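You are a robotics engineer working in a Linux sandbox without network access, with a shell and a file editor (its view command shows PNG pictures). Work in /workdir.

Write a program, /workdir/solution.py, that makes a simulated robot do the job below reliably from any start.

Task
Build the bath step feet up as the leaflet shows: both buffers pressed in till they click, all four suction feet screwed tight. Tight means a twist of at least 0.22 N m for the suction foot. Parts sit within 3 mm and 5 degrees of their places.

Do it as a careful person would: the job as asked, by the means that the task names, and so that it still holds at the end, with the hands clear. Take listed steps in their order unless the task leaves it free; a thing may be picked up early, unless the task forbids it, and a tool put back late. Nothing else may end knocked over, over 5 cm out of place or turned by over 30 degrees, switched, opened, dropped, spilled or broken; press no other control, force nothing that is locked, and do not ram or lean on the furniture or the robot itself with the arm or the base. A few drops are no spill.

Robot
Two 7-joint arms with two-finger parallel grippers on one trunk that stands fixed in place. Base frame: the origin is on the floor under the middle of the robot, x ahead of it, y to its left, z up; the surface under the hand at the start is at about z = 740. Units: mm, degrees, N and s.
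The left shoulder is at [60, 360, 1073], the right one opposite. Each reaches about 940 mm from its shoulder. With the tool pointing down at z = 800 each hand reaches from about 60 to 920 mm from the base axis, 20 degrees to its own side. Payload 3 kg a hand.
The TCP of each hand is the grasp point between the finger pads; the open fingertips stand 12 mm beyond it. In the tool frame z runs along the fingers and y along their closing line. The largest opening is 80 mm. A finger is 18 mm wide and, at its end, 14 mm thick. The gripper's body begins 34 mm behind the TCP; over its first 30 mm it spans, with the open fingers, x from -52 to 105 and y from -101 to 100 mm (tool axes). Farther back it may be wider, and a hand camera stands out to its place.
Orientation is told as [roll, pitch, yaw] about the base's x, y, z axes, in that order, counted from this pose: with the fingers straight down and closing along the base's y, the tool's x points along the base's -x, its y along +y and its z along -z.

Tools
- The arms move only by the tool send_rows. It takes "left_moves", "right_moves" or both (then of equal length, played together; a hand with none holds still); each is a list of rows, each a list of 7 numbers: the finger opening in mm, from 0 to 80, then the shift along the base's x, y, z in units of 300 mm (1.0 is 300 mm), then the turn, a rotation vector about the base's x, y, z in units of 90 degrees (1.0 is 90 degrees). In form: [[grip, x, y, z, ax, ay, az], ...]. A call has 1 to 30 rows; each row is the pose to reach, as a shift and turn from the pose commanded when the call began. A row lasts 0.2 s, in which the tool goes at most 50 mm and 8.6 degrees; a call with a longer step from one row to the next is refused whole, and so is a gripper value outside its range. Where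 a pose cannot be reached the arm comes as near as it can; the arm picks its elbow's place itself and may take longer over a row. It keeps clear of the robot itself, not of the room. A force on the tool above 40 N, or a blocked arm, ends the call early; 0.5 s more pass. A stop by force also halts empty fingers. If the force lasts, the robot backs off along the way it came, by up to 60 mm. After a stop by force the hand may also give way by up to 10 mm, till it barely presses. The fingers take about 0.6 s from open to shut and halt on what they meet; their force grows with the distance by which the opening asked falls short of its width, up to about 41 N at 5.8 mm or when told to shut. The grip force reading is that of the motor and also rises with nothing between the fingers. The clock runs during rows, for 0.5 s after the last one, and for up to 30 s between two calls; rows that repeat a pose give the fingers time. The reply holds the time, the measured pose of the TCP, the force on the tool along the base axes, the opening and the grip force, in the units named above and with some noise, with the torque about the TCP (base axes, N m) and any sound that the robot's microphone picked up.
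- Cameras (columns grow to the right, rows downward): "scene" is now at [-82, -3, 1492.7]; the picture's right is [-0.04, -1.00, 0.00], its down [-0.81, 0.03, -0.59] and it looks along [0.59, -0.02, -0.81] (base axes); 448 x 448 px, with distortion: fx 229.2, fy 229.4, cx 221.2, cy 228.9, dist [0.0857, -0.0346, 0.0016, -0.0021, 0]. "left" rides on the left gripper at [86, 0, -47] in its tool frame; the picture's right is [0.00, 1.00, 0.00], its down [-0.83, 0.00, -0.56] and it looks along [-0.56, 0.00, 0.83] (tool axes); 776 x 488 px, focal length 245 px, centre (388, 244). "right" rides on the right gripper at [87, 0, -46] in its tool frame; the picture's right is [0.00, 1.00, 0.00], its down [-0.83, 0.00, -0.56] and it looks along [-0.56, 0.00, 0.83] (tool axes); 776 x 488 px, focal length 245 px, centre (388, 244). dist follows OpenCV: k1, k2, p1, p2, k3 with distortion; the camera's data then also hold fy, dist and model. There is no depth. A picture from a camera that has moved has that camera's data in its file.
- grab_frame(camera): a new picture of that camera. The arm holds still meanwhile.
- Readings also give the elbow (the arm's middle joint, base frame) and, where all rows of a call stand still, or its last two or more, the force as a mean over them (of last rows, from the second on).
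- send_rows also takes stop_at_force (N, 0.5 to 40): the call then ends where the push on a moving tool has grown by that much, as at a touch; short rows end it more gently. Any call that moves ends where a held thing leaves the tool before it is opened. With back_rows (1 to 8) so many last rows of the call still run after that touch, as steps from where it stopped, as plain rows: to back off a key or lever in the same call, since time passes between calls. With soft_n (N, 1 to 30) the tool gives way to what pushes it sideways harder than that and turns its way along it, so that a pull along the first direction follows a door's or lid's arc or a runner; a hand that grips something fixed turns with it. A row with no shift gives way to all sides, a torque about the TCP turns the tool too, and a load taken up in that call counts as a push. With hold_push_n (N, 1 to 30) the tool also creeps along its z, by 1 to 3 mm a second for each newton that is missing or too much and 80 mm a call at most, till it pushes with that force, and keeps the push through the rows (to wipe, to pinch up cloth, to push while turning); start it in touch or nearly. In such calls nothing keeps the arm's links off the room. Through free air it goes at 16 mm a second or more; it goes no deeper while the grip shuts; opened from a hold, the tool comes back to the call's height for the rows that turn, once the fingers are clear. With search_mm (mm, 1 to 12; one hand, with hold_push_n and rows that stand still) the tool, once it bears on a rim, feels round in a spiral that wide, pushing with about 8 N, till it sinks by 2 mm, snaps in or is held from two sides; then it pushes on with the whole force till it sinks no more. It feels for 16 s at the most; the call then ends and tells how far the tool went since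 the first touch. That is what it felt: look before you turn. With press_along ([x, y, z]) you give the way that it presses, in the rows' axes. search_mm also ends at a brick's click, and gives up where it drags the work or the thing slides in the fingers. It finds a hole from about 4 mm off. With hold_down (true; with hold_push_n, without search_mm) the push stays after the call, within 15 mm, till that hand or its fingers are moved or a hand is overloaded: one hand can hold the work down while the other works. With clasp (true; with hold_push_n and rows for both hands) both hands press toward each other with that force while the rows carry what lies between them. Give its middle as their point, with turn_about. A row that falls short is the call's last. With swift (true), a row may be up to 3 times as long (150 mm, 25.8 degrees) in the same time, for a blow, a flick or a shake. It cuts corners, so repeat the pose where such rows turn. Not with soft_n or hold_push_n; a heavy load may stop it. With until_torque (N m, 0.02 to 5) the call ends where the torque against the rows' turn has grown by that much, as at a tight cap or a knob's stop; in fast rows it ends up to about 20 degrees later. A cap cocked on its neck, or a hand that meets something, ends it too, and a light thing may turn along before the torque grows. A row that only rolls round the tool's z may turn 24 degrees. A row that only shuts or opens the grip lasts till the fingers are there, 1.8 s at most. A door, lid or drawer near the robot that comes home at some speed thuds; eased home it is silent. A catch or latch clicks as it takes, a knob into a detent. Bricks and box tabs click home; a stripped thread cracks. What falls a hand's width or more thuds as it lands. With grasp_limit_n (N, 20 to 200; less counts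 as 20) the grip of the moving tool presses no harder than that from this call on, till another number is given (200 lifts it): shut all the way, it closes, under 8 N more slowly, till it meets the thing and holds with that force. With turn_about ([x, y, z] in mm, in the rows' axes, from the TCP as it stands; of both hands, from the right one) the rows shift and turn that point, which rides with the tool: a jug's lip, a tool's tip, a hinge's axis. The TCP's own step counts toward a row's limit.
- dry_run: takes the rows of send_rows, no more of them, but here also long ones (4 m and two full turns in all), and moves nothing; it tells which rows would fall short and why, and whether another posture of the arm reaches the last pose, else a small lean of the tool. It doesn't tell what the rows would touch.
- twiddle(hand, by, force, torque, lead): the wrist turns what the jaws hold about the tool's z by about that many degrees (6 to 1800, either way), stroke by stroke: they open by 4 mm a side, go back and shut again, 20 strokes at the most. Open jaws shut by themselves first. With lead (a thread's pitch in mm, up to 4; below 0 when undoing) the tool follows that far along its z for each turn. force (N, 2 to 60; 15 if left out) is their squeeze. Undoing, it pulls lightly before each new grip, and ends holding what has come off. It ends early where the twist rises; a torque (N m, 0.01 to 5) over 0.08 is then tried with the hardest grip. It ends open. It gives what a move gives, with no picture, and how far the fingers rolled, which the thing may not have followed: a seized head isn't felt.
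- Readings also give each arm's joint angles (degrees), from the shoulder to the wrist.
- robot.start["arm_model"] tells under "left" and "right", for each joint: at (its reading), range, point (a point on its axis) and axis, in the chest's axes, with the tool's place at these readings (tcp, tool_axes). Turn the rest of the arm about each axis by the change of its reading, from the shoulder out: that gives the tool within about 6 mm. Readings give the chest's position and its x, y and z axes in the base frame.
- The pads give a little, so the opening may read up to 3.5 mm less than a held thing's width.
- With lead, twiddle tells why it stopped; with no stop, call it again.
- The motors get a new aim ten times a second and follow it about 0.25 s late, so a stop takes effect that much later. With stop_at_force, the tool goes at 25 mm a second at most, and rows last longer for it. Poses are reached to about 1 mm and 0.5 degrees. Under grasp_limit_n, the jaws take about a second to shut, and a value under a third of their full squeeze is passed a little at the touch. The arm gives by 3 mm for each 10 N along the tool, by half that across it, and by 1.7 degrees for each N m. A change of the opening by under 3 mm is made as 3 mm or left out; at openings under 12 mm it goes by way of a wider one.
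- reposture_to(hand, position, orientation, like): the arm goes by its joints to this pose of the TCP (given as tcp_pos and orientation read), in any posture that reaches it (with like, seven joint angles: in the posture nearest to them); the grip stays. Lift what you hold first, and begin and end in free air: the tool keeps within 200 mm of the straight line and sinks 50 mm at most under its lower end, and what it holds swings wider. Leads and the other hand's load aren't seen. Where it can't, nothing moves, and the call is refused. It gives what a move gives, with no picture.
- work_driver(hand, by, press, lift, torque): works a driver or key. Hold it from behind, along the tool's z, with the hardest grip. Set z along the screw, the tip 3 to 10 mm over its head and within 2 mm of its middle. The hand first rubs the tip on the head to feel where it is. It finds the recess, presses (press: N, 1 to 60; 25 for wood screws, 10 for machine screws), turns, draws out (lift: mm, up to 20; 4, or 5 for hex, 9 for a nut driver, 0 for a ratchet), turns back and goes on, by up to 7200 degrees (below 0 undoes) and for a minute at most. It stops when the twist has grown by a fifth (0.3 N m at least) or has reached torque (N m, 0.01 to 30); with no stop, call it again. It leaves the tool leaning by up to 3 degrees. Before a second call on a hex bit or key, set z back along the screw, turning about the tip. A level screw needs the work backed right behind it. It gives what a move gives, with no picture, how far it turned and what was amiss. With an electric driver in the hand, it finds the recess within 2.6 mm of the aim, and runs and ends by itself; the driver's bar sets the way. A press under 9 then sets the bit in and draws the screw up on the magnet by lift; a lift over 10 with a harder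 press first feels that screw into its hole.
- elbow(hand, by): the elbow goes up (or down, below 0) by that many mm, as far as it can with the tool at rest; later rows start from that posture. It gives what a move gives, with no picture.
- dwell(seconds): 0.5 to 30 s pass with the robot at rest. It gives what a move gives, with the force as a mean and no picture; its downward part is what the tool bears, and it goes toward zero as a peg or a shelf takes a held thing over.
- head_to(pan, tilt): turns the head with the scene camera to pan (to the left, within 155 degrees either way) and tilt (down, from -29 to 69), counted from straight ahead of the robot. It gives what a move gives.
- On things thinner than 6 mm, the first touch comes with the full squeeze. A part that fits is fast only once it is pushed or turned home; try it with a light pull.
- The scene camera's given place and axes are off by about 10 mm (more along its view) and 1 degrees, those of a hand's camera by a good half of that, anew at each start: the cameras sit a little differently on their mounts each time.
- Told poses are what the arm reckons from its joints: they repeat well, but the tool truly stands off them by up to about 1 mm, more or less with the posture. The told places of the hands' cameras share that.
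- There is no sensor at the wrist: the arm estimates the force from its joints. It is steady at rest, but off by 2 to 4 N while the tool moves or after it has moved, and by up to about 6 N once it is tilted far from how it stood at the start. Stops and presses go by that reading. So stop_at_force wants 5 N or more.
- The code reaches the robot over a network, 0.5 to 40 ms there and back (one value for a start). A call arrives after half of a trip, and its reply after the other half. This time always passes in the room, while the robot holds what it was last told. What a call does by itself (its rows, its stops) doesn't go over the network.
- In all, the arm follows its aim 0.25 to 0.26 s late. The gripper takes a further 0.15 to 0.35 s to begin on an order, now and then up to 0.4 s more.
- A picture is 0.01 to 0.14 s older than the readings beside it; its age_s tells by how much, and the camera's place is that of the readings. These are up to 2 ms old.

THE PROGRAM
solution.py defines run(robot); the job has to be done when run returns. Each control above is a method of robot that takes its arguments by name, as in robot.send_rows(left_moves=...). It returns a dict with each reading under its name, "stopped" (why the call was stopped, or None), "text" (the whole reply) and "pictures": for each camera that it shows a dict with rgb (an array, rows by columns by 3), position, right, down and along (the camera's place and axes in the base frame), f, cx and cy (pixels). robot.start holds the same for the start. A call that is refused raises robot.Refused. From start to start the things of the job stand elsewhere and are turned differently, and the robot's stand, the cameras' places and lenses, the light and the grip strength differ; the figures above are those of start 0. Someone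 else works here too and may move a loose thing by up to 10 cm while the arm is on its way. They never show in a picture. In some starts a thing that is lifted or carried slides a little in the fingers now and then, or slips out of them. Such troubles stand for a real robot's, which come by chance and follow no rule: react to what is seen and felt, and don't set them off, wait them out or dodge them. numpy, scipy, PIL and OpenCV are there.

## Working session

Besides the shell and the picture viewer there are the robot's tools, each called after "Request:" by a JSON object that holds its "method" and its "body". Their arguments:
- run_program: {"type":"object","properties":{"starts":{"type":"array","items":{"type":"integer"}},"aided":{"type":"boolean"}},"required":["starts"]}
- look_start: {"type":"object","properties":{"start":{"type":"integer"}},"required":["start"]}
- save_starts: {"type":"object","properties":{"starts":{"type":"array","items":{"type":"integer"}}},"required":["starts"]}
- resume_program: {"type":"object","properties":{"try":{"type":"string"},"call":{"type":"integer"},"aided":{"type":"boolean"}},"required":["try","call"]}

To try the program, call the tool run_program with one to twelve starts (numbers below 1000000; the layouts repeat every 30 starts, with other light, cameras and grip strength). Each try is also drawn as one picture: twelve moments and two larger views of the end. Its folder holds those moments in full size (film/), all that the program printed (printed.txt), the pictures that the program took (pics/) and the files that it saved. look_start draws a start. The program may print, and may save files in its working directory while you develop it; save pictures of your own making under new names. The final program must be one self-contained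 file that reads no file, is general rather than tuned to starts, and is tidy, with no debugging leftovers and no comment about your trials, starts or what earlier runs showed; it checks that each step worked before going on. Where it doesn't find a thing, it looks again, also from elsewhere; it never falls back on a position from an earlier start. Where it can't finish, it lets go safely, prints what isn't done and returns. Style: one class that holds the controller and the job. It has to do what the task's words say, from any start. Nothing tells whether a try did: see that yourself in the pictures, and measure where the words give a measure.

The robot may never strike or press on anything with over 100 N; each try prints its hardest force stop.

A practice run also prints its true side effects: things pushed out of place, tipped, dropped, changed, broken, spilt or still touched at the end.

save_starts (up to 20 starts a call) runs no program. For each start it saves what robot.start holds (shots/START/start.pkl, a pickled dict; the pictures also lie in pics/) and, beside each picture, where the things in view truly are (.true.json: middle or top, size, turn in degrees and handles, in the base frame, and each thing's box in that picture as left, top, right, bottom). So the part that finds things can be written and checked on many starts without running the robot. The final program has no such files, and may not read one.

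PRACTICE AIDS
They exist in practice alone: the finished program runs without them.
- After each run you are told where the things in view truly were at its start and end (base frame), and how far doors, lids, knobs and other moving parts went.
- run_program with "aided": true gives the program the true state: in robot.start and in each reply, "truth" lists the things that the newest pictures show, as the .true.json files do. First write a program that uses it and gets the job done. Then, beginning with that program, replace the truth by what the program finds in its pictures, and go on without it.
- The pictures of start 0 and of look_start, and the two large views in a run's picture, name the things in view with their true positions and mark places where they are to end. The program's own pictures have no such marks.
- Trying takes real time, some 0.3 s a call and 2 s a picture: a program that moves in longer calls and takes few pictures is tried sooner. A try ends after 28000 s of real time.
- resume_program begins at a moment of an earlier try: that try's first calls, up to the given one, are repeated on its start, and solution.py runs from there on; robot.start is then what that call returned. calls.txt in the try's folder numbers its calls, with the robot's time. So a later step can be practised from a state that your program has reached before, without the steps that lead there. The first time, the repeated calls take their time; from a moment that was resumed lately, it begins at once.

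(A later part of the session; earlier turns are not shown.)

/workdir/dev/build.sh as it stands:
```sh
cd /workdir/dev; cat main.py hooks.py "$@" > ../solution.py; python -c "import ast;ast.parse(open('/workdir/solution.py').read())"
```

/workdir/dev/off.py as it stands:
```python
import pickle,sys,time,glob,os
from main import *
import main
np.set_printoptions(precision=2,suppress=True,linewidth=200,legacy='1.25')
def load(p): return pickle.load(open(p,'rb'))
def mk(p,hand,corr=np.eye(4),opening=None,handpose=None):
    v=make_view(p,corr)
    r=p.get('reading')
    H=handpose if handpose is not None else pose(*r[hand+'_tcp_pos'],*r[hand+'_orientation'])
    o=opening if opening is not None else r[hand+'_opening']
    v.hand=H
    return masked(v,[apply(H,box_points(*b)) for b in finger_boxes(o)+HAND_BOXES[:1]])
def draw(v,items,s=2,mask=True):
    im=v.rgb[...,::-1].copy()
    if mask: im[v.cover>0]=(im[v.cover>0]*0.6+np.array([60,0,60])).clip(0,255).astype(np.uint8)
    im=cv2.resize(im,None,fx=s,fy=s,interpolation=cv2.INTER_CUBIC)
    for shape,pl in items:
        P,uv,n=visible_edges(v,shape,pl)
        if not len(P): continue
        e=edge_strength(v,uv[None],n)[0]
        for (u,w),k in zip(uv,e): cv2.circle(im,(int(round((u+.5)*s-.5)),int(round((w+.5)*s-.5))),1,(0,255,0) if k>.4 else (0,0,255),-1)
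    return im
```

```bash
cd /workdir; sed -n 780,1141p dev/main.py; cat dev/hooks.py; cat dev/x4.py; cat dev/t31.py; cat dev/rp.py
```

```text
        return place

    def track_held(self, arm, view, lengthwise=1):
        """Measures how the part sits in the fingers, where it may have slid or tipped; with
        lengthwise at 0, it is known not to have slid along its own x."""
        shape = shape_of(arm.held)
        pads = pose(*inv(arm.in_hand)[:3, 3])

        def shape_about_pads(eye):
            edges = shape(eye + pads[:3, 3])
            return np.c_[edges[:, :3] - pads[:3, 3], edges[:, 3:]]

        before = view.hand @ arm.in_hand @ pads
        place, support = fit(view, shape_about_pads, before, (lengthwise, 1, 0.5, 0.3, 0.7, 0.1))
        guess = scan(view, shape_about_pads, before, (12 * lengthwise, 0, 12, 0, 24, 0), steps=25)
        slid, slid_support = fit(view, shape_about_pads, guess, (2 * lengthwise, 1, 2, 0.3, 3, 0.1))
        if slid_support > support + 0.08:
            place, support = slid, slid_support
        if support < 0.25:
            raise RuntimeError(f"the {arm.held.name} does not sit right in the fingers")
        arm.in_hand = inv(view.hand) @ place @ inv(pads)

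    def missing(self, part):
        """How many parts of this kind are still to be put on."""
        return sum(len(places) for kind, places in STEPS if kind is part) - sum(
            kind is part for kind, _ in self.built)

    def survey(self, arm, dx, dy, sought=None):
        """Looks over the table from beside the tread and notes the loose parts there. Where too few
        of the sought kind stand there, it looks for toppled ones as well."""
        x, y, mat = arm.tread[:3, 3]
        self.travel(arm, np.array([x + dx, y + arm.side * dy, mat + 235, 0, 0, 0]), opening=80)
        self.unwind(arm)
        view = masked(self.look(arm), self.built_bodies(arm))
        arm.loose = []
        for part in filter(self.missing, (LONG_BRACE, CROSS_BRACE, FOOT, SPACER, BUFFER, TUBE)):
            found = spot_parts(view, part, arm.tread)
            view = masked(view, [apply(place, body(part)) for _, place in found])
            arm.loose += found
        if sought and not sought.span and sum(seen is sought for seen, _ in arm.loose) < self.missing(sought):
            arm.loose += spot_toppled(view, sought, arm.tread)

    def find(self, part):
        """The arm that is to take a part of this kind, the way that part rests, and its place; the
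        handiest first. A place that has given trouble counts only as seen from another viewpoint."""
        def is_sought(seen):
            return seen.name.endswith(part.name)

        def doubts(place):
            return sum(np.linalg.norm((place - other)[:2, 3]) < 8 for other in self.doubtful)

        arms = sorted(self.arms, key=lambda arm: not any(is_sought(seen) for seen, _ in arm.loose))
        for (allowed, viewpoint), arm in product(enumerate(VIEWPOINTS), arms):
            self.survey(arm, *viewpoint, sought=part)
            finds = [Record(part=seen, place=place, doubts=doubts(place), cost=self.grasps(arm, seen, place)[0].cost)
                     for seen, place in arm.loose
                     if is_sought(seen) and arm.side * (place[1, 3] - arm.tread[1, 3]) > -160]
            for find in sorted(finds, key=lambda find: (find.doubts, find.cost)):
                if find.doubts <= allowed and find.cost < HIT:
                    return arm, find.part, find.place
        raise LookupError(f"no {part.name} that can be taken is to be seen")

    # Taking a part

    def obstacles(self, arm, leave_out):
        """Sets of points that the hand must keep clear of; what is built also bars the room under it."""
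        fixed = [segment((*rod, TREAD.floor), (*rod, TREAD.rod_top + 4), 8)[:, :3] for rod in RODS]
        fixed += [rectangle(*TREAD.outer, TREAD.rim, 8)[:, :3]]
        x, y, mat = arm.tread[:3, 3]
        leaflet = box_points((x + 230, y - 220, mat), (x + 235, y + 260, mat + 120), step=20)
        loose = [apply(place, body(part)) for part, place in arm.loose
                 if np.linalg.norm((place - leave_out)[:2, 3]) > 15]
        built = [np.vstack([points, points - (0, 0, 50)]) for points in self.built_bodies(arm)]
        return [apply(arm.tread, points) for points in fixed] + [leaflet] + loose + built + self.snags

    @staticmethod
    def awkwardness(arm, hand, opening, obstacles, load=()):
        """How ill a pose of the hand suits taking or leaving a part, by the room and the wrist's turn."""
        low, high = YAW_RANGE[arm.name]
        if not low <= hand[5] <= high:
            return np.inf
        return crowding(pose(*hand), [*HAND_BOXES, *finger_boxes(opening), *load], obstacles) + 0.3 * abs(hand[5])

    def grasps(self, arm, part, place):
        """The poses of the hand for holding a part at that place, each with its grip, the best first."""
        floor = min(place[2, 3], arm.tread[2, 3]) if part.rest else place[2, 3]
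        obstacles, plans = self.obstacles(arm, leave_out=place), []
        for way in part.grips:
            hand = vector(place @ way.hand)
            hand[2] = max(hand[2], floor + tip_depth(hand[4]) + 2)
            cost = way.cost + self.awkwardness(arm, hand, way.opening, obstacles)
            plans.append(Record(hand=hand, grip=way, cost=cost))
        return sorted(plans, key=lambda plan: plan.cost)

    def first_in_reach(self, arm, plans):
        return next((plan for plan in plans[:25] if plan.cost < HIT and self.reaches(arm, plan.hand)), plans[0])

    def take(self, arm, part, place):
        """Grips the part at that place, after a look from close by where its edges can be seen."""
        self.doubtful.append(place)
        plan = self.first_in_reach(arm, self.grasps(arm, part, place))
        to_grasp = inv(place) @ pose(*plan.hand)
        self.travel(arm, raised(plan.hand, 50), opening=plan.grip.opening, wary=part.tilt > 0)
        if not part.blind:
            view = masked(self.look(arm), self.built_bodies(arm))
            place, support = fit_loose(view, part, place, levels(part, arm.tread, place[:3, 3]))
            if support < 0.3:
                raise RuntimeError(f"the {part.name} is no longer where it was")
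        grasp = vector(place @ to_grasp, plan.hand[5])
        self.go(arm, raised(grasp, 50 if part.tilt else 35))
        if self.feel_down(arm, grasp[2], pace=5) > 5 + plan.grip.slack:
            tips = [(0, side * (arm.opening / 2 + 7), -FINGERTIP[1]) for side in (-1, 1)]
            self.snags.append(apply(pose(*self.measured(arm)), tips))
            raise RuntimeError(f"something is in the way of the fingers at the {part.name}")
        if not self.holds(arm, plan.grip.width, plan.grip.slack):
            raise RuntimeError(f"the fingers did not close on the {part.name}")
        self.doubtful.pop()
        arm.held, arm.grip, arm.in_hand, arm.taken_from = part, plan.grip, inv(to_grasp), grasp
        if not part.tilt:
            view = self.look(arm)
            place, _ = fit_loose(view, part, place, [place[2, 3]])
            x, _, z, _, pitch, _ = vector(inv(view.hand) @ place @ pose(yaw=vector(to_grasp)[5]))
            arm.in_hand = pose(x, 0, z, 0, pitch, 0)

    def set_up(self, arm):
        """Puts a toppled part down where there is room: on its end if the hand took it leaning back,
        or else so that it can be taken that way next."""
        leaning, next_grip = arm.taken_from[4] < BACK / 2, arm.held.grips[0]
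        obstacles = self.obstacles(arm, leave_out=pose(*arm.taken_from) @ arm.in_hand)
        points = apply(arm.in_hand, body(arm.held))
        stands = [spot for spot in self.stands if arm.side * (spot[1] - arm.tread[1, 3]) > 0]
        plans = []
        for spot, dx, dy, yaw in product(stands, (-20, 20), (-20, 20), range(-150, 151, 30)):
            hand = np.array([spot[0] + dx, spot[1] + dy, 0, 0, FORWARD * leaning, yaw])
            hand[2] = spot[2] - apply(pose(*hand), points)[:, 2].min()
            cost = self.awkwardness(arm, hand, arm.grip.opening, obstacles, [(points.min(0), points.max(0))])
            if not leaning:
                then = vector(pose(*hand) @ arm.in_hand @ next_grip.hand)
                cost += self.awkwardness(arm, then, next_grip.opening, obstacles)
            plans.append(Record(hand=hand, cost=cost + 0.1 * abs(hand[0] - arm.tread[0, 3])))
        hand = self.first_in_reach(arm, sorted(plans, key=lambda plan: plan.cost)).hand
        self.travel(arm, raised(hand, 50))
        self.feel_down(arm, hand[2] - 6, pace=3)
        arm.held = None

    def let_go(self, arm):
        """Sets down what the hand holds where it came from, opens and rises."""
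        try:
            if arm.held:
                self.fly(arm, raised(arm.taken_from, 30))
                self.feel_down(arm, arm.taken_from[2] - 8, pace=3)
        except RuntimeError as setback:
            print(f"While setting down: {setback}.")
        arm.held = None
        self.move(arm, opening=arm.opening or self.reading[f"{arm.name}_opening"] + 18)
        self.rise(arm)

    def rise(self, arm):
        self.move(arm, raised(arm.aim, max(self.level(arm) - arm.aim[2], 0)))

    # Putting it in its place

    def line_up(self, arm, seat, height):
        """Holds the part at that height over its seat and looks; a brace is held a little inward,
        not to hide its rods. Gives the hand's pose with the part seated."""
        inward = np.r_[(arm.tread - arm.tread @ seat)[:2, 3], 0, 0, 0, 0] * (0.3 if arm.held.span else 0)
        goal = vector(arm.tread @ seat @ inv(arm.in_hand))
        for _ in range(3):
            self.travel(arm, raised(goal, height) + inward)
            view = self.look(arm)
            self.track_held(arm, view)
            seen = vector(self.track_tread(arm, view) @ seat @ inv(arm.in_hand), goal[5])
            last, goal = goal, seen + self.measured(arm) - vector(view.hand, goal[5])
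            if np.abs(goal - last).max() < 3:
                break
        return goal

    def jiggle(self, arm, end):
        """On the way to a pose just past a catch, feels for the hole with strokes through the middle."""
        swing = 0.7 if arm.held.span else 0
        strokes = []
        for k, middle in enumerate(np.linspace(raised(arm.aim, end[2] - arm.aim[2]), end, 29)):
            reach, heading = 2.2 * np.sin(k * np.pi / 3.5), k * np.pi / 28
            strokes.append(middle + [reach * np.cos(heading), reach * np.sin(heading), 0,
                                     0, 0, swing * np.sin(k * np.pi * 3 / 7)])
        self.move(arm, *strokes)

    def put_on(self, arm, seat):
        """Slides the held part onto its rods or into its socket, as far as the grip can take it.
        Tells how far over its seat that leaves it."""
        part = arm.held
        grasp = self.grasps(arm, part, arm.tread @ seat)[0].hand
        seat = pose(*seat[:3, 3], yaw=vector(inv(arm.tread) @ pose(*grasp))[5])
        entry = (TREAD.socket_top if part is BUFFER else TREAD.rod_top) - part.seat
        for _ in range(3):
            goal = self.line_up(arm, seat, entry + 18)
            self.creep_to(arm, goal, entry + np.array([14, 8, 3]))
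            if part is TUBE:
                went_on = self.start_tube(arm, goal[2] + entry)
            else:
                went_on = (not part.span or self.start_brace(arm, goal[2])) and self.sink(arm, goal[2] + part.proud)
            if went_on:
                return self.measured(arm)[2] - goal[2]
        raise RuntimeError(f"the {part.name} does not go on")

    def sink(self, arm, z):
        """Lowers a part that fits loosely till the TCP is at z. False if it stays caught."""
        for _ in range(3):
            if self.feel_down(arm, z - 3, pace=3) < 5.5:
                return True
            self.jiggle(arm, raised(arm.aim, -2.5))
        return False

    def start_brace(self, arm, z):
        """Takes a brace, which is seated with the TCP at z, past the tips and the shoulders of its rods.
        An end that catches tips it in the fingers, so it is looked at and levelled before it wedges."""
        ends = [(end * arm.held.span / 2, 0, 0) for end in (-1, 1)]
        rods = [apply(arm.tread, np.vstack([ring(TREAD.rod_radius + 1, height, rod)[:, :3]
                                            for height in (TREAD.floor, TREAD.rod_top)])) for rod in RODS]
        for ledge in (TREAD.rod_top, TREAD.rod_shoulder):
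            past = z + ledge - arm.held.seat - 5
            for _ in range(4):
                self.feel_down(arm, past, pace=3)
                view, before = self.look(arm), arm.in_hand
                self.track_held(arm, masked(view, rods), lengthwise=0)
                level = vector(pose(*arm.aim) @ before @ inv(arm.in_hand), arm.aim[5])
                if apply(inv(arm.tread) @ view.hand @ arm.in_hand, ends)[:, 2].max() < ledge - 2.3:
                    self.move(arm, level)
                    break
                self.jiggle(arm, raised(level, max(past - level[2], -2.5)))
            else:
                return False
        return True

    def start_tube(self, arm, z):
        """Forces a tube, which meets its rod with the TCP at z, down till the palm nears the rod."""
        if self.press(arm, z - 12) > z - 5 and self.move(arm, raised(arm.aim, 8), stop_at_force=TOUCH):
            return False
        lowest = arm.tread[2, 3] + TREAD.rod_top - HAND_BOXES[0][0][2] + 8
        self.press(arm, lowest + 12, slide=arm.aim[2] - lowest)
        return True

    def over_seat(self, arm, part, seat):
        """Looks how far over its seat a part is. None if the seat is empty."""
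        view = masked(self.look(arm), self.built_bodies(arm))
        shape, place = shape_of(part), arm.tread @ seat
        fits = [fit(view, shape, scan(view, shape, place @ pose(z=z), (2, 2, 0, 0, 0, 0), steps=5),
                    (1, 1, 2, 0.3, 0.3, 0.3)) for z in np.arange(0, part.proud + 3, 4)]
        found, support = max(fits, key=lambda result: result[1])
        return found[2, 3] - place[2, 3] if support > 0.38 else None

    def click_home(self, arm, seat):
        """Presses a buffer with the shut fingertips till it clicks."""
        top = apply(arm.tread @ seat, (0, 0, BUFFER.height + BUFFER.proud))
        touch = np.r_[top + [0, 0, FINGERTIP[1]], 0, 0, arm.aim[5]]
        for dx in (0, 3, -3):
            if self.clicked:
                break
            self.go(arm, raised(arm.aim, touch[2] + 8 - arm.aim[2]))
            self.go(arm, raised(touch, 8) + [dx, 0, 0, 0, 0, 0], opening=0, rest=4)
            self.feel_down(arm, touch[2] - 4, pace=3)
            self.press(arm, touch[2] - 8, done=lambda: self.clicked)
        if not self.clicked:
            raise RuntimeError("a buffer did not click")

    def push_home(self, arm, seat, proud):
        """Pushes a tube down its rod from above, with the fingertips astride the rod and the hand
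        leaning, so that the rod passes the palm."""
        lean = 40
        home = vector(arm.tread @ seat @ pose(z=TUBE.height + tip_depth(lean), pitch=lean, yaw=90 * arm.side))
        clear = max(TREAD.rod_top - TUBE.seat - TUBE.height, proud) + 20
        self.go(arm, raised(arm.aim, home[2] + clear - arm.aim[2]))
        self.go(arm, raised(home, clear), opening=14)
        self.feel_down(arm, home[2] + proud - 2, pace=5)
        if self.press(arm, home[2] - 6, slide=arm.aim[2] - home[2]) > home[2] + 3:
            raise RuntimeError("a leg tube does not go all the way down")

    def screw_tight(self, arm, seat):
        """Turns a foot down clockwise, half a turn a stroke, till two tries running meet its stop."""
        x, y, z = apply(arm.tread @ seat, (0, 0, FOOT.hold))
        full, stops, start = 360 * THREAD.turns, 0, 90
        while stops < 2:
            if self.turned > 1.5 * full:
                raise RuntimeError("a suction foot does not get tight")
            height = z + FOOT.proud - THREAD.pitch * min(self.turned, full) / 360
            self.go(arm, np.array([x, y, height, 0, 0, start]), spin=23)
            if not self.holds(arm, FOOT.width):
                raise RuntimeError("the fingers did not close on the suction foot")
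            end = np.array([x, y, height - 2 - THREAD.pitch * (start + 90) / 360, 0, 0, -90])
            spin = 23 if 180 < self.turned + start + 90 < full - 120 else 6 if stops else 10
            free = self.move(arm, raised(arm.aim, -2), end, spin=spin, until_torque=TIGHT)
            stroke = start - self.measured(arm)[5]
            self.turned += stroke
            stops = 0 if free else stops + 1 if stroke < 20 else 1
            start = 90 if free else arm.aim[5] + 10
            self.move(arm, opening=FOOT.width + 12)
        if self.turned < full - 360:
            raise RuntimeError("a suction foot is stuck before it is down")

    def drive_home(self, arm, part, seat, proud):
        """Lets go of a part that is that far over its seat, makes it fast and looks that it sits right."""
        arm.held = None
        self.move(arm, opening=part.width + 16)
        if part is BUFFER:
            self.click_home(arm, seat)
        elif part is TUBE:
            self.push_home(arm, seat, proud)
        elif part is FOOT:
            self.screw_tight(arm, seat)
        self.rise(arm)
        for yaw in (60, -60, 0):
            proud = self.over_seat(arm, part, seat)
            if proud is not None and abs(proud) < 3:
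                return
            self.travel(arm, np.r_[apply(arm.tread @ seat, (0, 0, TRAVEL - part.seat)), 0, 0, yaw])
        raise RuntimeError(f"the {part.name} is not seen in its place")

    def mount(self, part, x, y, yaw):
        """Gets one part into its place, and starts over after a setback."""
        seat, proud = pose(x, y, part.seat, yaw=yaw), None
        self.clicked, self.turned = False, 0
        for _ in range(10):
            try:
                if proud is None:
                    arm, seen, place = self.find(part)
                    self.take(arm, seen, place)
                    if seen is not part:
                        self.set_up(arm)
                        self.let_go(arm)
                        continue
                    proud = self.put_on(arm, seat)
                self.drive_home(arm, part, seat, proud)
                self.built.append((part, seat))
                return
            except RuntimeError as setback:
                print(f"Trying again: {setback}.")
            arm = next(arm for arm in self.arms if not arm.parked)
            at_seat = not arm.held and np.linalg.norm(arm.aim[:2] - (arm.tread @ seat)[:2, 3]) < 40
            self.let_go(arm)
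            proud = self.over_seat(arm, part, seat) if at_seat else None
        raise RuntimeError(f"the {part.name} could not be put on")

    def run(self):
        jobs = [(part, place) for part, places in STEPS for place in places]
        try:
            tread = self.find_tread(self.arms[0])
            for arm in self.arms:
                self.calibrate_arm(arm, tread)
                self.survey(arm, *VIEWPOINTS[0])
                self.stands += [place[:3, 3] for part, place in arm.loose if not part.span]
            for part, place in jobs:
                self.mount(part, *place)
        except (RuntimeError, LookupError, self.robot.Refused) as failure:
            print(f"Stopped: {failure}. Not done:", ", ".join(part.name for part, _ in jobs[len(self.built):]))
            self.let_go(next(arm for arm in self.arms if not arm.parked))
        for arm in self.arms:
            if not arm.parked:
                self.park(arm)


def run(robot):
    StepBuilder(robot).run()


# ---- development hooks (not part of the final program)
import pickle, sys, time, traceback, builtins
np.set_printoptions(precision=2, suppress=True, linewidth=220, legacy='1.25')
STATES = []
LOG = open('log.txt', 'w')
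def log(*a): builtins.print(*a, file=LOG, flush=True)
def print(*a): log(*a); builtins.print(*a)
def _who(n=2):
    f = sys._getframe(n); names = []
    while f and len(names) < 2:
        if f.f_code.co_name not in ('move', 'go', 'fly', 'look', 'wrapped', '<lambda>', '<genexpr>', '<listcomp>', 'send_rows', 'grab_frame'): names.append(f.f_code.co_name)
        f = f.f_back
    return '<'.join(names)
def nm(p):
    if not p: return None
    for vs in TOPPLED.values():
        for k, v in enumerate(vs):
            if v is p: return f'{v.name}{k}'
    return p.name
class Spy:
    def __init__(s, robot): s.r = robot; s.start = robot.start; s.Refused = robot.Refused; s.n = 0; s.pics = 0; s.truth = None; s.picture = None
    def __getattr__(s, k): return getattr(s.r, k)
    def send_rows(s, **kw):
        r = s.r.send_rows(**kw); s.n += 1
        h = 'left' if 'left_moves' in kw else 'right'
        extra = [l.split('; the commanded')[0] for l in r['text'].split('\n') if "joints allow" not in l and not l.startswith(("stops so far", "clock", 'left_', 'right_', 'chest', 'head pan'))]
        extra = [e.replace('the force on the tool changed by as much as was asked', 'touch') for e in extra if e]
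        log(f"  #{s.n} t{r['clock']} {_who()} {h[0]} {r[h+'_tcp_pos']} {r[h+'_orientation']} F{r[h+'_ft_force']} T{r[h+'_wrist_torque']} o{r[h+'_opening']}".replace(', ', ' '), *extra)
        return r
    def grab_frame(s, camera):
        r = s.r.grab_frame(camera=camera); s.n += 1; s.pics += 1
        s.truth = r.get('truth')
        b = s.b; arm = [a for a in b.arms if a.name == camera][0]
        STATES.append(dict(n=s.n, who=_who(), arm={**vars(arm), 'held': nm(arm.held), 'grip': None, 'loose': [(nm(p), q) for p, q in arm.loose]}, built=[(nm(p), q) for p, q in b.built],
                           stands=list(b.stands), reading={k: v for k, v in b.reading.items() if k not in ('pictures', 'arm_model', 'truth')}, truth=s.truth,
                           pic={k: v for k, v in r['pictures'][camera].items() if k != 'rgb'}))
        log(f"  #{s.n} PIC {s.pics} {_who()}")
        return r
_fit = fit
FITS = []
def fit(*a, **k):
    r = _fit(*a, **k); FITS.append(r[1]); return r
def _wrap(name, after):
    inner = getattr(StepBuilder, name)
    def wrapped(self, *a, **k):
        FITS.clear(); t = time.process_time()
        try: r = inner(self, *a, **k)
        except RuntimeError: log('*', name, 'FAILED', np.round(FITS[-4:], 2)); raise
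        log('*', name, after(self, r, *a), f'cpu{time.process_time()-t:.1f}')
        return r
    setattr(StepBuilder, name, wrapped)
def _truth(s, part, p):
    c = [t for t in s.robot.truth or [] if part.name.endswith(t['name'])]
    if not c: return ''
    t = min(c, key=lambda t: np.linalg.norm(np.array(t['centre']) - p)); return f"TRUE {t['centre']} yaw{t['yaw']} tilt{t['tilt']}"
_wrap('calibrate_arm', lambda s, r, arm, *a: (arm.name, vector(arm.correction), vector(arm.tread)))
_wrap('track_tread', lambda s, r, arm, v: (vector(r), np.round(FITS, 2)))
_wrap('track_held', lambda s, r, arm, v, *a: (arm.held.name, vector(arm.in_hand), np.round(FITS, 2), apply(v.hand @ arm.in_hand, [0, 0, arm.held.height / 2]), _truth(s, arm.held, v.hand[:3, 3])))
_wrap('survey', lambda s, r, arm, *a: ' '.join(f"{nm(p)[:4] if 'topp' not in p.name else nm(p)}({q[0,3]:.0f},{q[1,3]:.0f})" for p, q in arm.loose))
_wrap('take', lambda s, r, arm, part, place: (nm(part), vector(place), vector(arm.in_hand), np.round(FITS, 2), _truth(s, part, place[:3, 3])))
_wrap('put_on', lambda s, r, arm, seat: (arm.held.name, 'over seat', round(r, 1)))
_wrap('start_brace', lambda s, r, *a: r)
_wrap('over_seat', lambda s, r, arm, part, seat: (part.name, r and round(r, 1), np.round(max(FITS), 2), np.round(FITS[0], 2)))
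_wrap('mount', lambda s, r, part, *a: f"=========== {part.name} {a} t={s.reading['clock']}")
def job(b): b.run()
def run(robot):
    spy = Spy(robot); spy.b = StepBuilder(spy)
    try: job(spy.b)
    except Exception: print(traceback.format_exc())
    finally: pickle.dump(STATES, open('states.pkl', 'wb'))
    print('BUILT', len(spy.b.built), 'clock', spy.b.reading['clock'])

def job(b):
    rng = np.random.default_rng(int(abs(sum(b.robot.start['left_tcp_pos'])) * 10))
    tread = b.find_tread(b.arms[1]); arm = b.arms[1]
    b.calibrate_arm(arm, tread)
    def views():
        b.survey(arm, *VIEWPOINTS[3]); b.survey(arm, *VIEWPOINTS[0])
    views(); first = list(arm.loose); out = []
    jobs = [(TUBE, p) for p in STEPS[1][1]] + [(LONG_BRACE, p) for p in STEPS[2][1]]
    for j, (part, (x, y, yaw)) in enumerate(jobs):
        try:
            mine = [q for p, q in arm.loose if p is part and any(np.linalg.norm((q - o)[:2, 3]) < 6 for _, o in first)]
            if not mine: continue
            b.take(arm, part, min(mine, key=lambda q: b.grasps(arm, part, q)[0].cost))
            seat = pose(x, y, part.seat, yaw=yaw)
            grasp = b.grasps(arm, part, arm.tread @ seat)[0].hand
            target = raised(grasp, b.level(arm) - grasp[2]); path = [arm.aim]
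            for t in (raised(arm.aim, b.level(arm) - arm.aim[2]), target):
                gap = t - path[-1]; n = np.ceil(max(np.linalg.norm(gap[:3]) / 45, np.linalg.norm(gap[3:]) / 8))
                path += list(np.linspace(path[-1], t, int(n) + 1)[1:])
            r = int(rng.choice([4, 5, 6, 7, 9] if part is TUBE else [2, 3, 3, 4, 6, 8])); path = (path[1:] + path[-1:] * 3)[:r + 2]
            rows = [b.row(arm, p) for p in path]
            for row in rows[r - 1:]: row[0] = 45.0
            before = [t['centre'] for t in b.robot.truth or []]; arm.held = None
            b.reading.update(b.robot.send_rows(left_moves=rows)); arm.aim = b.measured(arm); arm.opening = 45
            b.go(arm, raised(arm.aim, 45)); views()
            out.append(f"{part.name[:3]}{r}:" + ' '.join(f"{t['name'][:3]}({t['centre'][0]:.0f},{t['centre'][1]:.0f},{t['centre'][2]:.0f})/{t['tilt']}" for t in b.robot.truth if not any(np.linalg.norm(np.subtract(t['centre'], o)) < 4 for o in before)))
        except RuntimeError as e: out.append(str(e)); b.let_go(arm); views()
    print(' | '.join(out))
    for vp in VIEWPOINTS[1:3]: b.survey(arm, *vp)
    first = b.robot.start['left_joint angles']; b.reading['left_joint angles'] = [0, 0, 99]; t = b.reading['clock']; b.unwind(arm)
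    log('unwind', first, b.reading['left_joint angles'], b.reading['clock'] - t, b.measured(arm) - arm.aim, b.reading['text'])
    b.survey(arm, *VIEWPOINTS[0])
from rp import *
def odd(t):
    x,y,z=t['centre']
    if z<700: return False
    if t['name']=='leg tube': return not (t['tilt']%180<3 and abs(z-777)<2)
    return t['name']=='long brace' and (z>768 or 3<t['tilt']<177)
def finals():
    for st in range(60,70):
        L=[s for s in states(23,st).values() if s['who'].startswith('survey')]
        yield st,L[-5:-1]
if __name__=='__main__':
  ims=[]
  for st,L in finals():
    for s in L[:2]:
        b,arm,v=setup(s); rgb,free,places=plan_view(v,arm.tread[2,3]+20)
        i,j=(np.array([420,-60])-places[0,0,:2]).astype(int); 
        if st in (60,61,62,63,65,66): ims.append(rgb[i:i+330,j:j+400][::-1,::-1,::-1].copy())
  grid(ims,4)
from off import *
PARTS={p.name:p for p,_ in STEPS}; PARTS.update({f'{v.name}{k}':v for vs in TOPPLED.values() for k,v in enumerate(vs)})
PARTS.update({'askew '+p.name:askew(p) for p,_ in STEPS if not p.span})
def states(run,start=None):
    d=glob.glob(f'/workdir/runs/{run:03d}_'+('*' if start is None else f'start{start}'))[0]
    S=pickle.load(open(d+'/states.pkl','rb'))
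    for s,f in zip(S,[f for f in sorted(glob.glob(d+'/pics/*.png'),key=lambda f:int(os.path.basename(f).split('_')[0])) if '/000_' not in f]): s['file']=f
    return {s['n']:s for s in S}
def setup(s):
    """builder, arm and view as they were at that picture"""
    b=StepBuilder.__new__(StepBuilder); b.reading=s['reading']
    arm=Record(**s['arm']); arm.held=PARTS.get(arm.held); arm.loose=[(PARTS[n],q) for n,q in arm.loose]
    b.built=[(PARTS[n],q) for n,q in s['built']]; b.arms=[arm]; b.doubtful=[]; b.snags=[]; b.stands=s.get('stands',[]); b.unwind=lambda a:None
    pic=dict(s['pic']); pic['rgb']=cv2.imread(s['file'])[...,::-1]
    b.robot=Record(grab_frame=lambda camera:{'pictures':{camera:pic}})
    return b,arm,b.look(arm)
def crop(im,box,s): return im[box[1]*s:box[3]*s,box[0]*s:box[2]*s]
def grid(ims,cols,out='/tmp/m.png'):
    H=max(i.shape[0] for i in ims); W=max(i.shape[1] for i in ims)
    ims=[cv2.copyMakeBorder(i,0,H-i.shape[0],0,W-i.shape[1],0) for i in ims]
    while len(ims)%cols: ims.append(np.zeros_like(ims[0]))
    cv2.imwrite(out,np.vstack([np.hstack(ims[i:i+cols]) for i in range(0,len(ims),cols)]))
```

View /tmp/m.png

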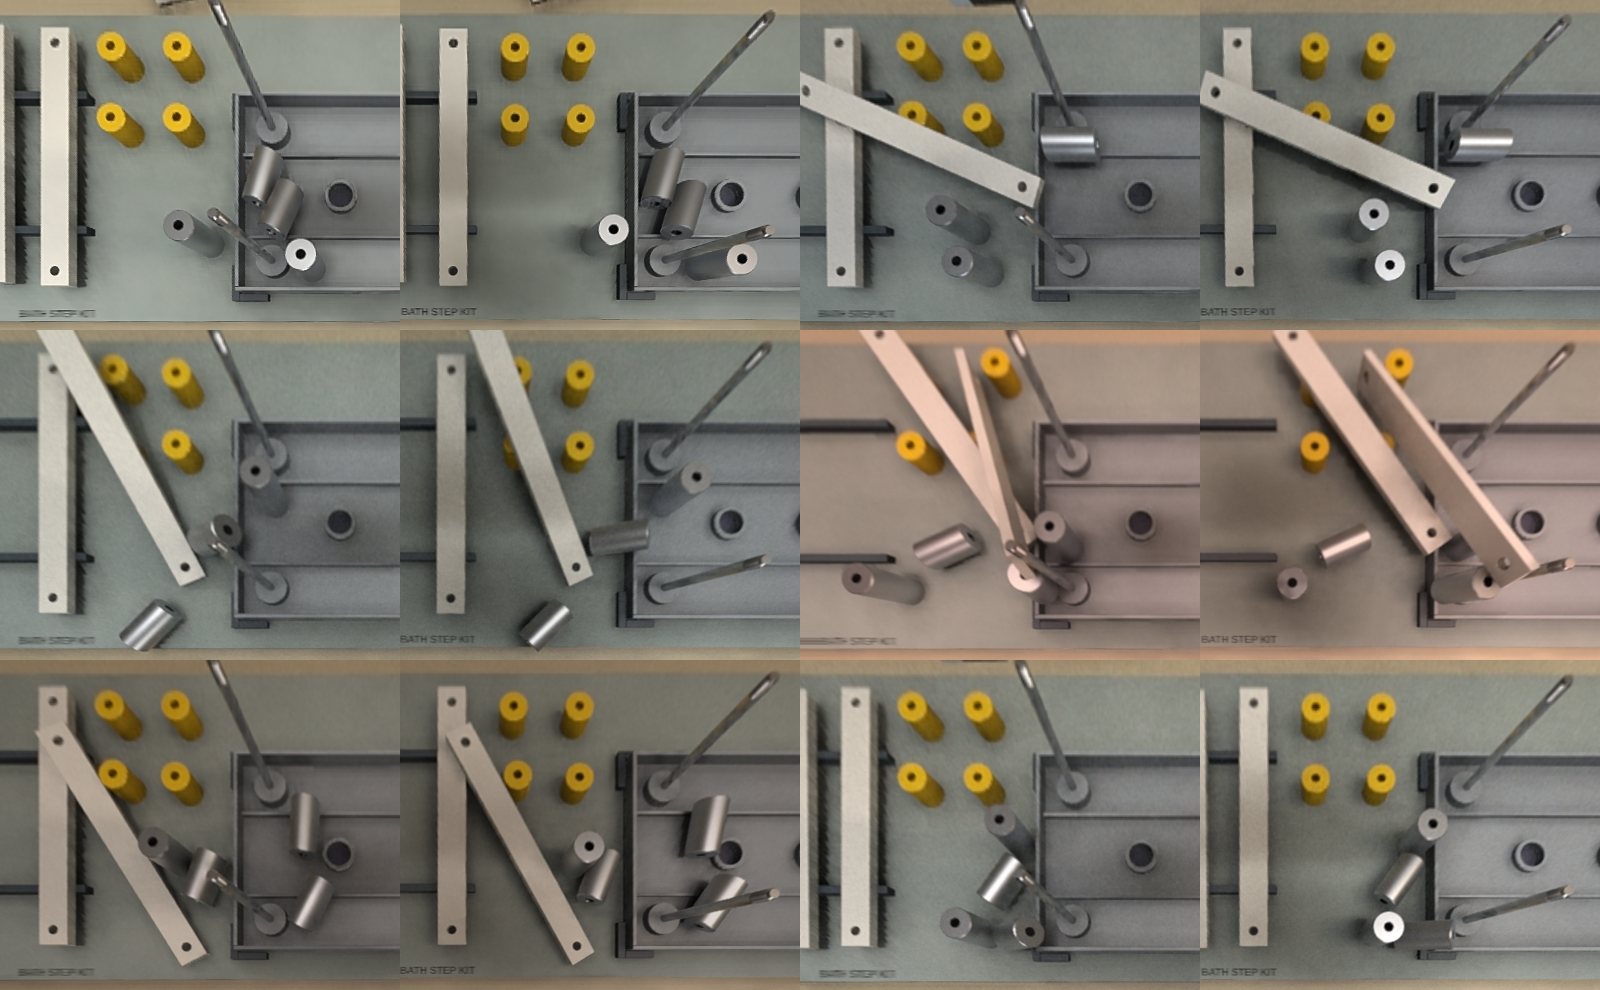

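```bash
cd /workdir; nproc; ls runs | tail -30; cat dev/off.py; cat dev/lg.sh; cat dev/slides.py
```

```text
2
020_start14
020_start2
020_start3
020_start4
020_start5
020_start7
020_start9
021_start1
022_start38
022_start39
022_start40
022_start41
022_start42
022_start43
022_start44
022_start45
022_start46
022_start47
022_start48
022_start49
023_start60
023_start61
023_start62
023_start63
023_start64
023_start65
023_start66
023_start67
023_start68
023_start69
import pickle,sys,time,glob,os
from main import *
import main
np.set_printoptions(precision=2,suppress=True,linewidth=200,legacy='1.25')
def load(p): return pickle.load(open(p,'rb'))
def mk(p,hand,corr=np.eye(4),opening=None,handpose=None):
    v=make_view(p,corr)
    r=p.get('reading')
    H=handpose if handpose is not None else pose(*r[hand+'_tcp_pos'],*r[hand+'_orientation'])
    o=opening if opening is not None else r[hand+'_opening']
    v.hand=H
    return masked(v,[apply(H,box_points(*b)) for b in finger_boxes(o)+HAND_BOXES[:1]])
def draw(v,items,s=2,mask=True):
    im=v.rgb[...,::-1].copy()
    if mask: im[v.cover>0]=(im[v.cover>0]*0.6+np.array([60,0,60])).clip(0,255).astype(np.uint8)
    im=cv2.resize(im,None,fx=s,fy=s,interpolation=cv2.INTER_CUBIC)
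    for shape,pl in items:
        P,uv,n=visible_edges(v,shape,pl)
        if not len(P): continue
        e=edge_strength(v,uv[None],n)[0]
        for (u,w),k in zip(uv,e): cv2.circle(im,(int(round((u+.5)*s-.5)),int(round((w+.5)*s-.5))),1,(0,255,0) if k>.4 else (0,0,255),-1)
    return im
# lg.sh dir from to
f=$(ls /workdir/runs/$1/log.txt /workdir/runs/$1/printed.txt 2>/dev/null | head -1)
sed 's/array//g; s/  */ /g; s/, /,/g; s/ cpu.*//; s/stopped in row [0-9]* ([a-z]* hand)://' $f | awk -v a=$2 -v b=$3 '/^ #/{n=substr($1,2)+0; p=(n>=a&&n<=b)} p{print}' | cut -c1-${4:-170}
import re,glob,sys
for f in sorted(sum([glob.glob(f'/workdir/runs/{r}_*/log.txt') or glob.glob(f'/workdir/runs/{r}_*/printed.txt') for r in sys.argv[1:]],[])):
    out=[]; last=None; n=0
    for l in open(f):
        arr=lambda l:[[float(x) for x in a.split(',')] for a in re.findall(r'array\(\[([^\]]*)\]',l) if a.strip()]
        if l.startswith('* take (') :
            n+=1; name=l.split("'")[1]; last=(arr(l)+[None,None])[1]; last=last if last and len(last)==6 else None
        elif l.startswith('* track_held (') and last:
            a=arr(l)[0]; d=[a[i]-last[i] for i in (0,2,4)]
            if max(abs(d[0]),abs(d[1]))>1.5 or abs(d[2])>3: out.append(f"{n}:{name[:6]}({d[0]:.0f},{d[1]:.0f},{d[2]:.0f})")
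            last=None
        elif 'left the tool' in l: out.append(f"{n}:{name[:12]} OUT r{re.search('in row ([0-9]+)',l)[1]}")
    print(f.split('/')[3],n,*out)
```

```bash
cd /workdir; sh dev/build.sh; cp dev/main.py dev/main_024.py; wc -l solution.py
```

```text
1214 solution.py
```

Request:
{"method": "run_program", "body": {"starts": [15,16,17,18,19,70]}}

```text
start 15: the program ran to its end; ended at 844 s after 576 calls; force stops 1, the hardest at 40 N; side effects: none; picture: runs/024_start15/film.png
truly, at the start (base frame, mm): leg tube middle [480.0, 160.0, 777.0], turned -90.0 degrees; spacer middle [630.0, 160.0, 764.0], turned -90.0 degrees; leg tube middle [480.0, 225.0, 777.0], turned -90.0 degrees; spacer middle [630.0, 225.0, 764.0], turned -90.0 degrees; leg tube middle [550.0, 160.0, 777.0], turned -90.0 degrees; spacer middle [700.0, 160.0, 764.0], turned -90.0 degrees; leg tube middle [550.0, 225.0, 777.0], turned -90.0 degrees; spacer middle [700.0, 225.0, 764.0], turned -90.0 degrees; long brace middle [595.0, 353.0, 766.0], turned 0.0 degrees; cross brace middle [650.0, -377.0, 766.0], turned 0.0 degrees; long brace middle [595.0, 287.0, 766.0], turned 0.0 degrees; cross brace middle [650.0, -443.0, 766.0], turned 0.0 degrees; suction foot middle [480.0, -250.0, 769.0], turned -90.0 degrees; suction foot middle [480.0, -335.0, 769.0], turned -90.0 degrees; suction foot middle [570.0, -250.0, 769.0], turned -90.0 degrees; suction foot middle [480.0, -420.0, 769.0], turned -90.0 degrees
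truly, at the end (base frame, mm): leg tube middle [629.0, -161.0, 791.0], turned -59.0 degrees; spacer middle [630.0, 69.0, 844.0], turned -16.0 degrees; leg tube middle [493.0, -161.0, 791.0], turned -135.0 degrees; leg tube middle [493.0, 69.0, 791.0], turned -135.0 degrees; spacer middle [630.0, -161.0, 844.0], turned -60.0 degrees; long brace middle [630.0, -45.0, 820.0], turned -90.0 degrees; cross brace middle [561.0, -160.0, 828.0], turned 0.0 degrees; long brace middle [493.0, -47.0, 820.0], turned -90.0 degrees; cross brace middle [562.0, 70.0, 828.0], turned 0.0 degrees; suction foot middle [629.0, -161.0, 873.0], turned -164.0 degrees; suction foot middle [493.0, 69.0, 873.0], turned -166.0 degrees; suction foot middle [493.0, -161.0, 873.0], turned 164.0 degrees; suction foot middle [629.0, 69.0, 873.0], turned -153.0 degrees; stacking buffer middle [561.0, -1.0, 766.0], turned -89.0 degrees; stacking buffer middle [561.0, -91.0, 766.0], turned -149.0 degrees
BUILT 18 clock 844.2

start 16: the program ran to its end; ended at 869 s after 586 calls; force stops 1, the hardest at 40 N; side effects: none; picture: runs/024_start16/film.png
truly, at the start (base frame, mm): leg tube middle [480.0, 160.0, 777.0], turned -90.0 degrees; spacer middle [630.0, 160.0, 764.0], turned -90.0 degrees; leg tube middle [480.0, 225.0, 777.0], turned -90.0 degrees; spacer middle [630.0, 225.0, 764.0], turned -90.0 degrees; leg tube middle [550.0, 160.0, 777.0], turned -90.0 degrees; spacer middle [700.0, 160.0, 764.0], turned -90.0 degrees; leg tube middle [550.0, 225.0, 777.0], turned -90.0 degrees; spacer middle [700.0, 225.0, 764.0], turned -90.0 degrees; long brace middle [595.0, 353.0, 766.0], turned 0.0 degrees; cross brace middle [650.0, -377.0, 766.0], turned 0.0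 degrees; long brace middle [595.0, 287.0, 766.0], turned 0.0 degrees; cross brace middle [650.0, -443.0, 766.0], turned 0.0 degrees; suction foot middle [480.0, -250.0, 769.0], turned -90.0 degrees; suction foot middle [480.0, -335.0, 769.0], turned -90.0 degrees; suction foot middle [570.0, -250.0, 769.0], turned -90.0 degrees; suction foot middle [480.0, -420.0, 769.0], turned -90.0 degrees
truly, at the end (base frame, mm): leg tube middle [628.0, -160.0, 791.0], turned -58.0 degrees; spacer middle [628.0, 70.0, 844.0], turned -6.0 degrees; leg tube middle [492.0, -159.0, 791.0], turned -133.0 degrees; leg tube middle [493.0, 71.0, 791.0], turned -88.0 degrees; spacer middle [628.0, -160.0, 844.0], turned -59.0 degrees; long brace middle [628.0, -44.0, 820.0], turned -90.0 degrees; cross brace middle [560.0, -159.0, 828.0], turned 0.0 degrees; long brace middle [493.0, -45.0, 820.0], turned -90.0 degrees; cross brace middle [560.0, 71.0, 828.0], turned 0.0 degrees; suction foot middle [628.0, -160.0, 873.0], turned -169.0 degrees; suction foot middle [492.0, 71.0, 873.0], turned -165.0 degrees; suction foot middle [492.0, -159.0, 873.0], turned 162.0 degrees; suction foot middle [628.0, 70.0, 873.0], turned -161.0 degrees; stacking buffer middle [560.0, 0.0, 766.0], turned -90.0 degrees; stacking buffer middle [560.0, -90.0, 766.0], turned -150.0 degrees
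Trying again: the leg tube is no longer where it was.
BUILT 18 clock 868.7

start 17: the program ran to its end; ended at 852 s after 582 calls; force stops 1, the hardest at 40 N; side effects: none; picture: runs/024_start17/film.png
truly, at the start (base frame, mm): leg tube middle [480.0, 160.0, 777.0], turned -90.0 degrees; spacer middle [630.0, 160.0, 764.0], turned -90.0 degrees; leg tube middle [480.0, 225.0, 777.0], turned -90.0 degrees; spacer middle [630.0, 225.0, 764.0], turned -90.0 degrees; leg tube middle [550.0, 160.0, 777.0], turned -90.0 degrees; spacer middle [700.0, 160.0, 764.0], turned -90.0 degrees; leg tube middle [550.0, 225.0, 777.0], turned -90.0 degrees; spacer middle [700.0, 225.0, 764.0], turned -90.0 degrees; long brace middle [595.0, 353.0, 766.0], turned 0.0 degrees; cross brace middle [650.0, -377.0, 766.0], turned 0.0 degrees; long brace middle [595.0, 287.0, 766.0], turned 0.0 degrees; cross brace middle [650.0, -443.0, 766.0], turned 0.0 degrees; suction foot middle [480.0, -250.0, 769.0], turned -90.0 degrees; suction foot middle [480.0, -335.0, 769.0], turned -90.0 degrees; suction foot middle [570.0, -250.0, 769.0], turned -90.0 degrees; suction foot middle [480.0, -420.0, 769.0], turned -90.0 degrees
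truly, at the end (base frame, mm): leg tube middle [492.0, -160.0, 791.0], turned -135.0 degrees; spacer middle [629.0, 70.0, 844.0], turned -16.0 degrees; spacer middle [492.0, -160.0, 844.0], turned -135.0 degrees; leg tube middle [493.0, 70.0, 791.0], turned -90.0 degrees; spacer middle [493.0, 70.0, 844.0], turned -91.0 degrees; leg tube middle [628.0, -161.0, 791.0], turned -133.0 degrees; spacer middle [628.0, -161.0, 844.0], turned -61.0 degrees; long brace middle [627.0, -45.0, 820.0], turned 90.0 degrees; cross brace middle [560.0, -159.0, 828.0], turned 0.0 degrees; long brace middle [492.0, -45.0, 820.0], turned -90.0 degrees; cross brace middle [561.0, 71.0, 828.0], turned 0.0 degrees; suction foot middle [627.0, -161.0, 873.0], turned -164.0 degrees; suction foot middle [493.0, 70.0, 873.0], turned -164.0 degrees; suction foot middle [491.0, -160.0, 873.0], turned 165.0 degrees; suction foot middle [629.0, 69.0, 873.0], turned -163.0 degrees; stacking buffer middle [560.0, 0.0, 766.0], turned -90.0 degrees
Trying again: the leg tube is no longer where it was.
BUILT 18 clock 851.6

start 18: the program ran to its end; ended at 848 s after 575 calls; force stops 2, the hardest at 40 N; side effects: none; picture: runs/024_start18/film.png
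truly, at the start (base frame, mm): leg tube middle [480.0, 160.0, 777.0], turned -90.0 degrees; spacer middle [630.0, 160.0, 764.0], turned -90.0 degrees; leg tube middle [480.0, 225.0, 777.0], turned -90.0 degrees; spacer middle [630.0, 225.0, 764.0], turned -90.0 degrees; leg tube middle [550.0, 160.0, 777.0], turned -90.0 degrees; spacer middle [700.0, 160.0, 764.0], turned -90.0 degrees; leg tube middle [550.0, 225.0, 777.0], turned -90.0 degrees; spacer middle [700.0, 225.0, 764.0], turned -90.0 degrees; long brace middle [595.0, 353.0, 766.0], turned 0.0 degrees; cross brace middle [650.0, -377.0, 766.0], turned 0.0 degrees; long brace middle [595.0, 287.0, 766.0], turned 0.0 degrees; cross brace middle [650.0, -443.0, 766.0], turned 0.0 degrees; suction foot middle [480.0, -250.0, 769.0], turned -90.0 degrees; suction foot middle [480.0, -335.0, 769.0], turned -90.0 degrees; suction foot middle [570.0, -250.0, 769.0], turned -90.0 degrees; suction foot middle [480.0, -420.0, 769.0], turned -90.0 degrees
truly, at the end (base frame, mm): leg tube middle [629.0, -161.0, 791.0], turned -61.0 degrees; spacer middle [629.0, -160.0, 844.0], turned -15.0 degrees; leg tube middle [493.0, -161.0, 791.0], turned -136.0 degrees; spacer middle [494.0, -160.0, 844.0], turned -137.0 degrees; spacer middle [630.0, 70.0, 844.0], turned -91.0 degrees; leg tube middle [493.0, 69.0, 791.0], turned -135.0 degrees; spacer middle [494.0, 70.0, 844.0], turned -61.0 degrees; long brace middle [629.0, -45.0, 820.0], turned 90.0 degrees; cross brace middle [561.0, -161.0, 828.0], turned 0.0 degrees; long brace middle [494.0, -45.0, 820.0], turned 90.0 degrees; cross brace middle [561.0, 70.0, 828.0], turned 0.0 degrees; suction foot middle [629.0, -161.0, 873.0], turned -170.0 degrees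; suction foot middle [493.0, 69.0, 873.0], turned -173.0 degrees; suction foot middle [493.0, -161.0, 873.0], turned 160.0 degrees; suction foot middle [629.0, 69.0, 873.0], turned -161.0 degrees; stacking buffer middle [561.0, -1.0, 766.0], turned -95.0 degrees
BUILT 18 clock 847.9

start 19: the program ran to its end; ended at 814 s after 570 calls; force stops 0; side effects: none; picture: runs/024_start19/film.png
truly, at the start (base frame, mm): leg tube middle [480.0, 160.0, 777.0], turned -90.0 degrees; spacer middle [630.0, 160.0, 764.0], turned -90.0 degrees; leg tube middle [480.0, 225.0, 777.0], turned -90.0 degrees; spacer middle [630.0, 225.0, 764.0], turned -90.0 degrees; leg tube middle [550.0, 160.0, 777.0], turned -90.0 degrees; spacer middle [700.0, 160.0, 764.0], turned -90.0 degrees; leg tube middle [550.0, 225.0, 777.0], turned -90.0 degrees; spacer middle [700.0, 225.0, 764.0], turned -90.0 degrees; long brace middle [595.0, 353.0, 766.0], turned 0.0 degrees; cross brace middle [650.0, -377.0, 766.0], turned 0.0 degrees; long brace middle [595.0, 287.0, 766.0], turned 0.0 degrees; cross brace middle [650.0, -443.0, 766.0], turned 0.0 degrees; suction foot middle [480.0, -250.0, 769.0], turned -90.0 degrees; suction foot middle [480.0, -335.0, 769.0], turned -90.0 degrees; suction foot middle [570.0, -250.0, 769.0], turned -90.0 degrees; suction foot middle [480.0, -420.0, 769.0], turned -90.0 degrees
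truly, at the end (base frame, mm): spacer middle [628.0, -161.0, 844.0], turned -15.0 degrees; leg tube middle [493.0, 70.0, 791.0], turned -135.0 degrees; leg tube middle [628.0, -161.0, 791.0], turned -89.0 degrees; spacer middle [628.0, 70.0, 844.0], turned -91.0 degrees; leg tube middle [492.0, -160.0, 791.0], turned -135.0 degrees; long brace middle [628.0, -45.0, 820.0], turned -90.0 degrees; cross brace middle [559.0, -160.0, 828.0], turned 0.0 degrees; long brace middle [492.0, -45.0, 820.0], turned -90.0 degrees; cross brace middle [561.0, 70.0, 828.0], turned 0.0 degrees; suction foot middle [628.0, -161.0, 873.0], turned -166.0 degrees; suction foot middle [493.0, 70.0, 873.0], turned -167.0 degrees; suction foot middle [492.0, -160.0, 873.0], turned 159.0 degrees; suction foot middle [629.0, 69.0, 873.0], turned -165.0 degrees; stacking buffer middle [560.0, -1.0, 766.0], turned -92.0 degrees; stacking buffer middle [560.0, -91.0, 766.0], turned -150.0 degrees
BUILT 18 clock 814.3

start 70: the program ran to its end; ended at 833 s after 573 calls; force stops 1, the hardest at 40 N; side effects: none; picture: runs/024_start70/film.png
truly, at the start (base frame, mm): leg tube middle [480.0, 160.0, 777.0], turned -90.0 degrees; spacer middle [630.0, 160.0, 764.0], turned -90.0 degrees; leg tube middle [480.0, 225.0, 777.0], turned -90.0 degrees; spacer middle [630.0, 225.0, 764.0], turned -90.0 degrees; leg tube middle [550.0, 160.0, 777.0], turned -90.0 degrees; spacer middle [700.0, 160.0, 764.0], turned -90.0 degrees; leg tube middle [550.0, 225.0, 777.0], turned -90.0 degrees; spacer middle [700.0, 225.0, 764.0], turned -90.0 degrees; long brace middle [595.0, 353.0, 766.0], turned 0.0 degrees; cross brace middle [650.0, -377.0, 766.0], turned 0.0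 degrees; long brace middle [595.0, 287.0, 766.0], turned 0.0 degrees; cross brace middle [650.0, -443.0, 766.0], turned 0.0 degrees; suction foot middle [480.0, -250.0, 769.0], turned -90.0 degrees; suction foot middle [480.0, -335.0, 769.0], turned -90.0 degrees; suction foot middle [570.0, -250.0, 769.0], turned -90.0 degrees; suction foot middle [480.0, -420.0, 769.0], turned -90.0 degrees
truly, at the end (base frame, mm): leg tube middle [628.0, -161.0, 791.0], turned -66.0 degrees; spacer middle [628.0, 69.0, 844.0], turned -15.0 degrees; leg tube middle [492.0, -160.0, 791.0], turned -135.0 degrees; spacer middle [492.0, -160.0, 844.0], turned -134.0 degrees; leg tube middle [492.0, 70.0, 791.0], turned -135.0 degrees; spacer middle [627.0, -160.0, 844.0], turned -61.0 degrees; long brace middle [627.0, -46.0, 820.0], turned -90.0 degrees; cross brace middle [560.0, -160.0, 828.0], turned 0.0 degrees; long brace middle [491.0, -44.0, 820.0], turned -90.0 degrees; cross brace middle [560.0, 70.0, 828.0], turned 0.0 degrees; suction foot middle [627.0, -161.0, 873.0], turned -168.0 degrees; suction foot middle [492.0, 70.0, 873.0], turned -169.0 degrees; suction foot middle [491.0, -160.0, 873.0], turned 162.0 degrees; suction foot middle [628.0, 69.0, 873.0], turned -158.0 degrees; stacking buffer middle [560.0, 0.0, 766.0], turned -90.0 degrees; stacking buffer middle [560.0, -90.0, 766.0], turned -151.0 degrees
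BUILT 18 clock 833.2
```

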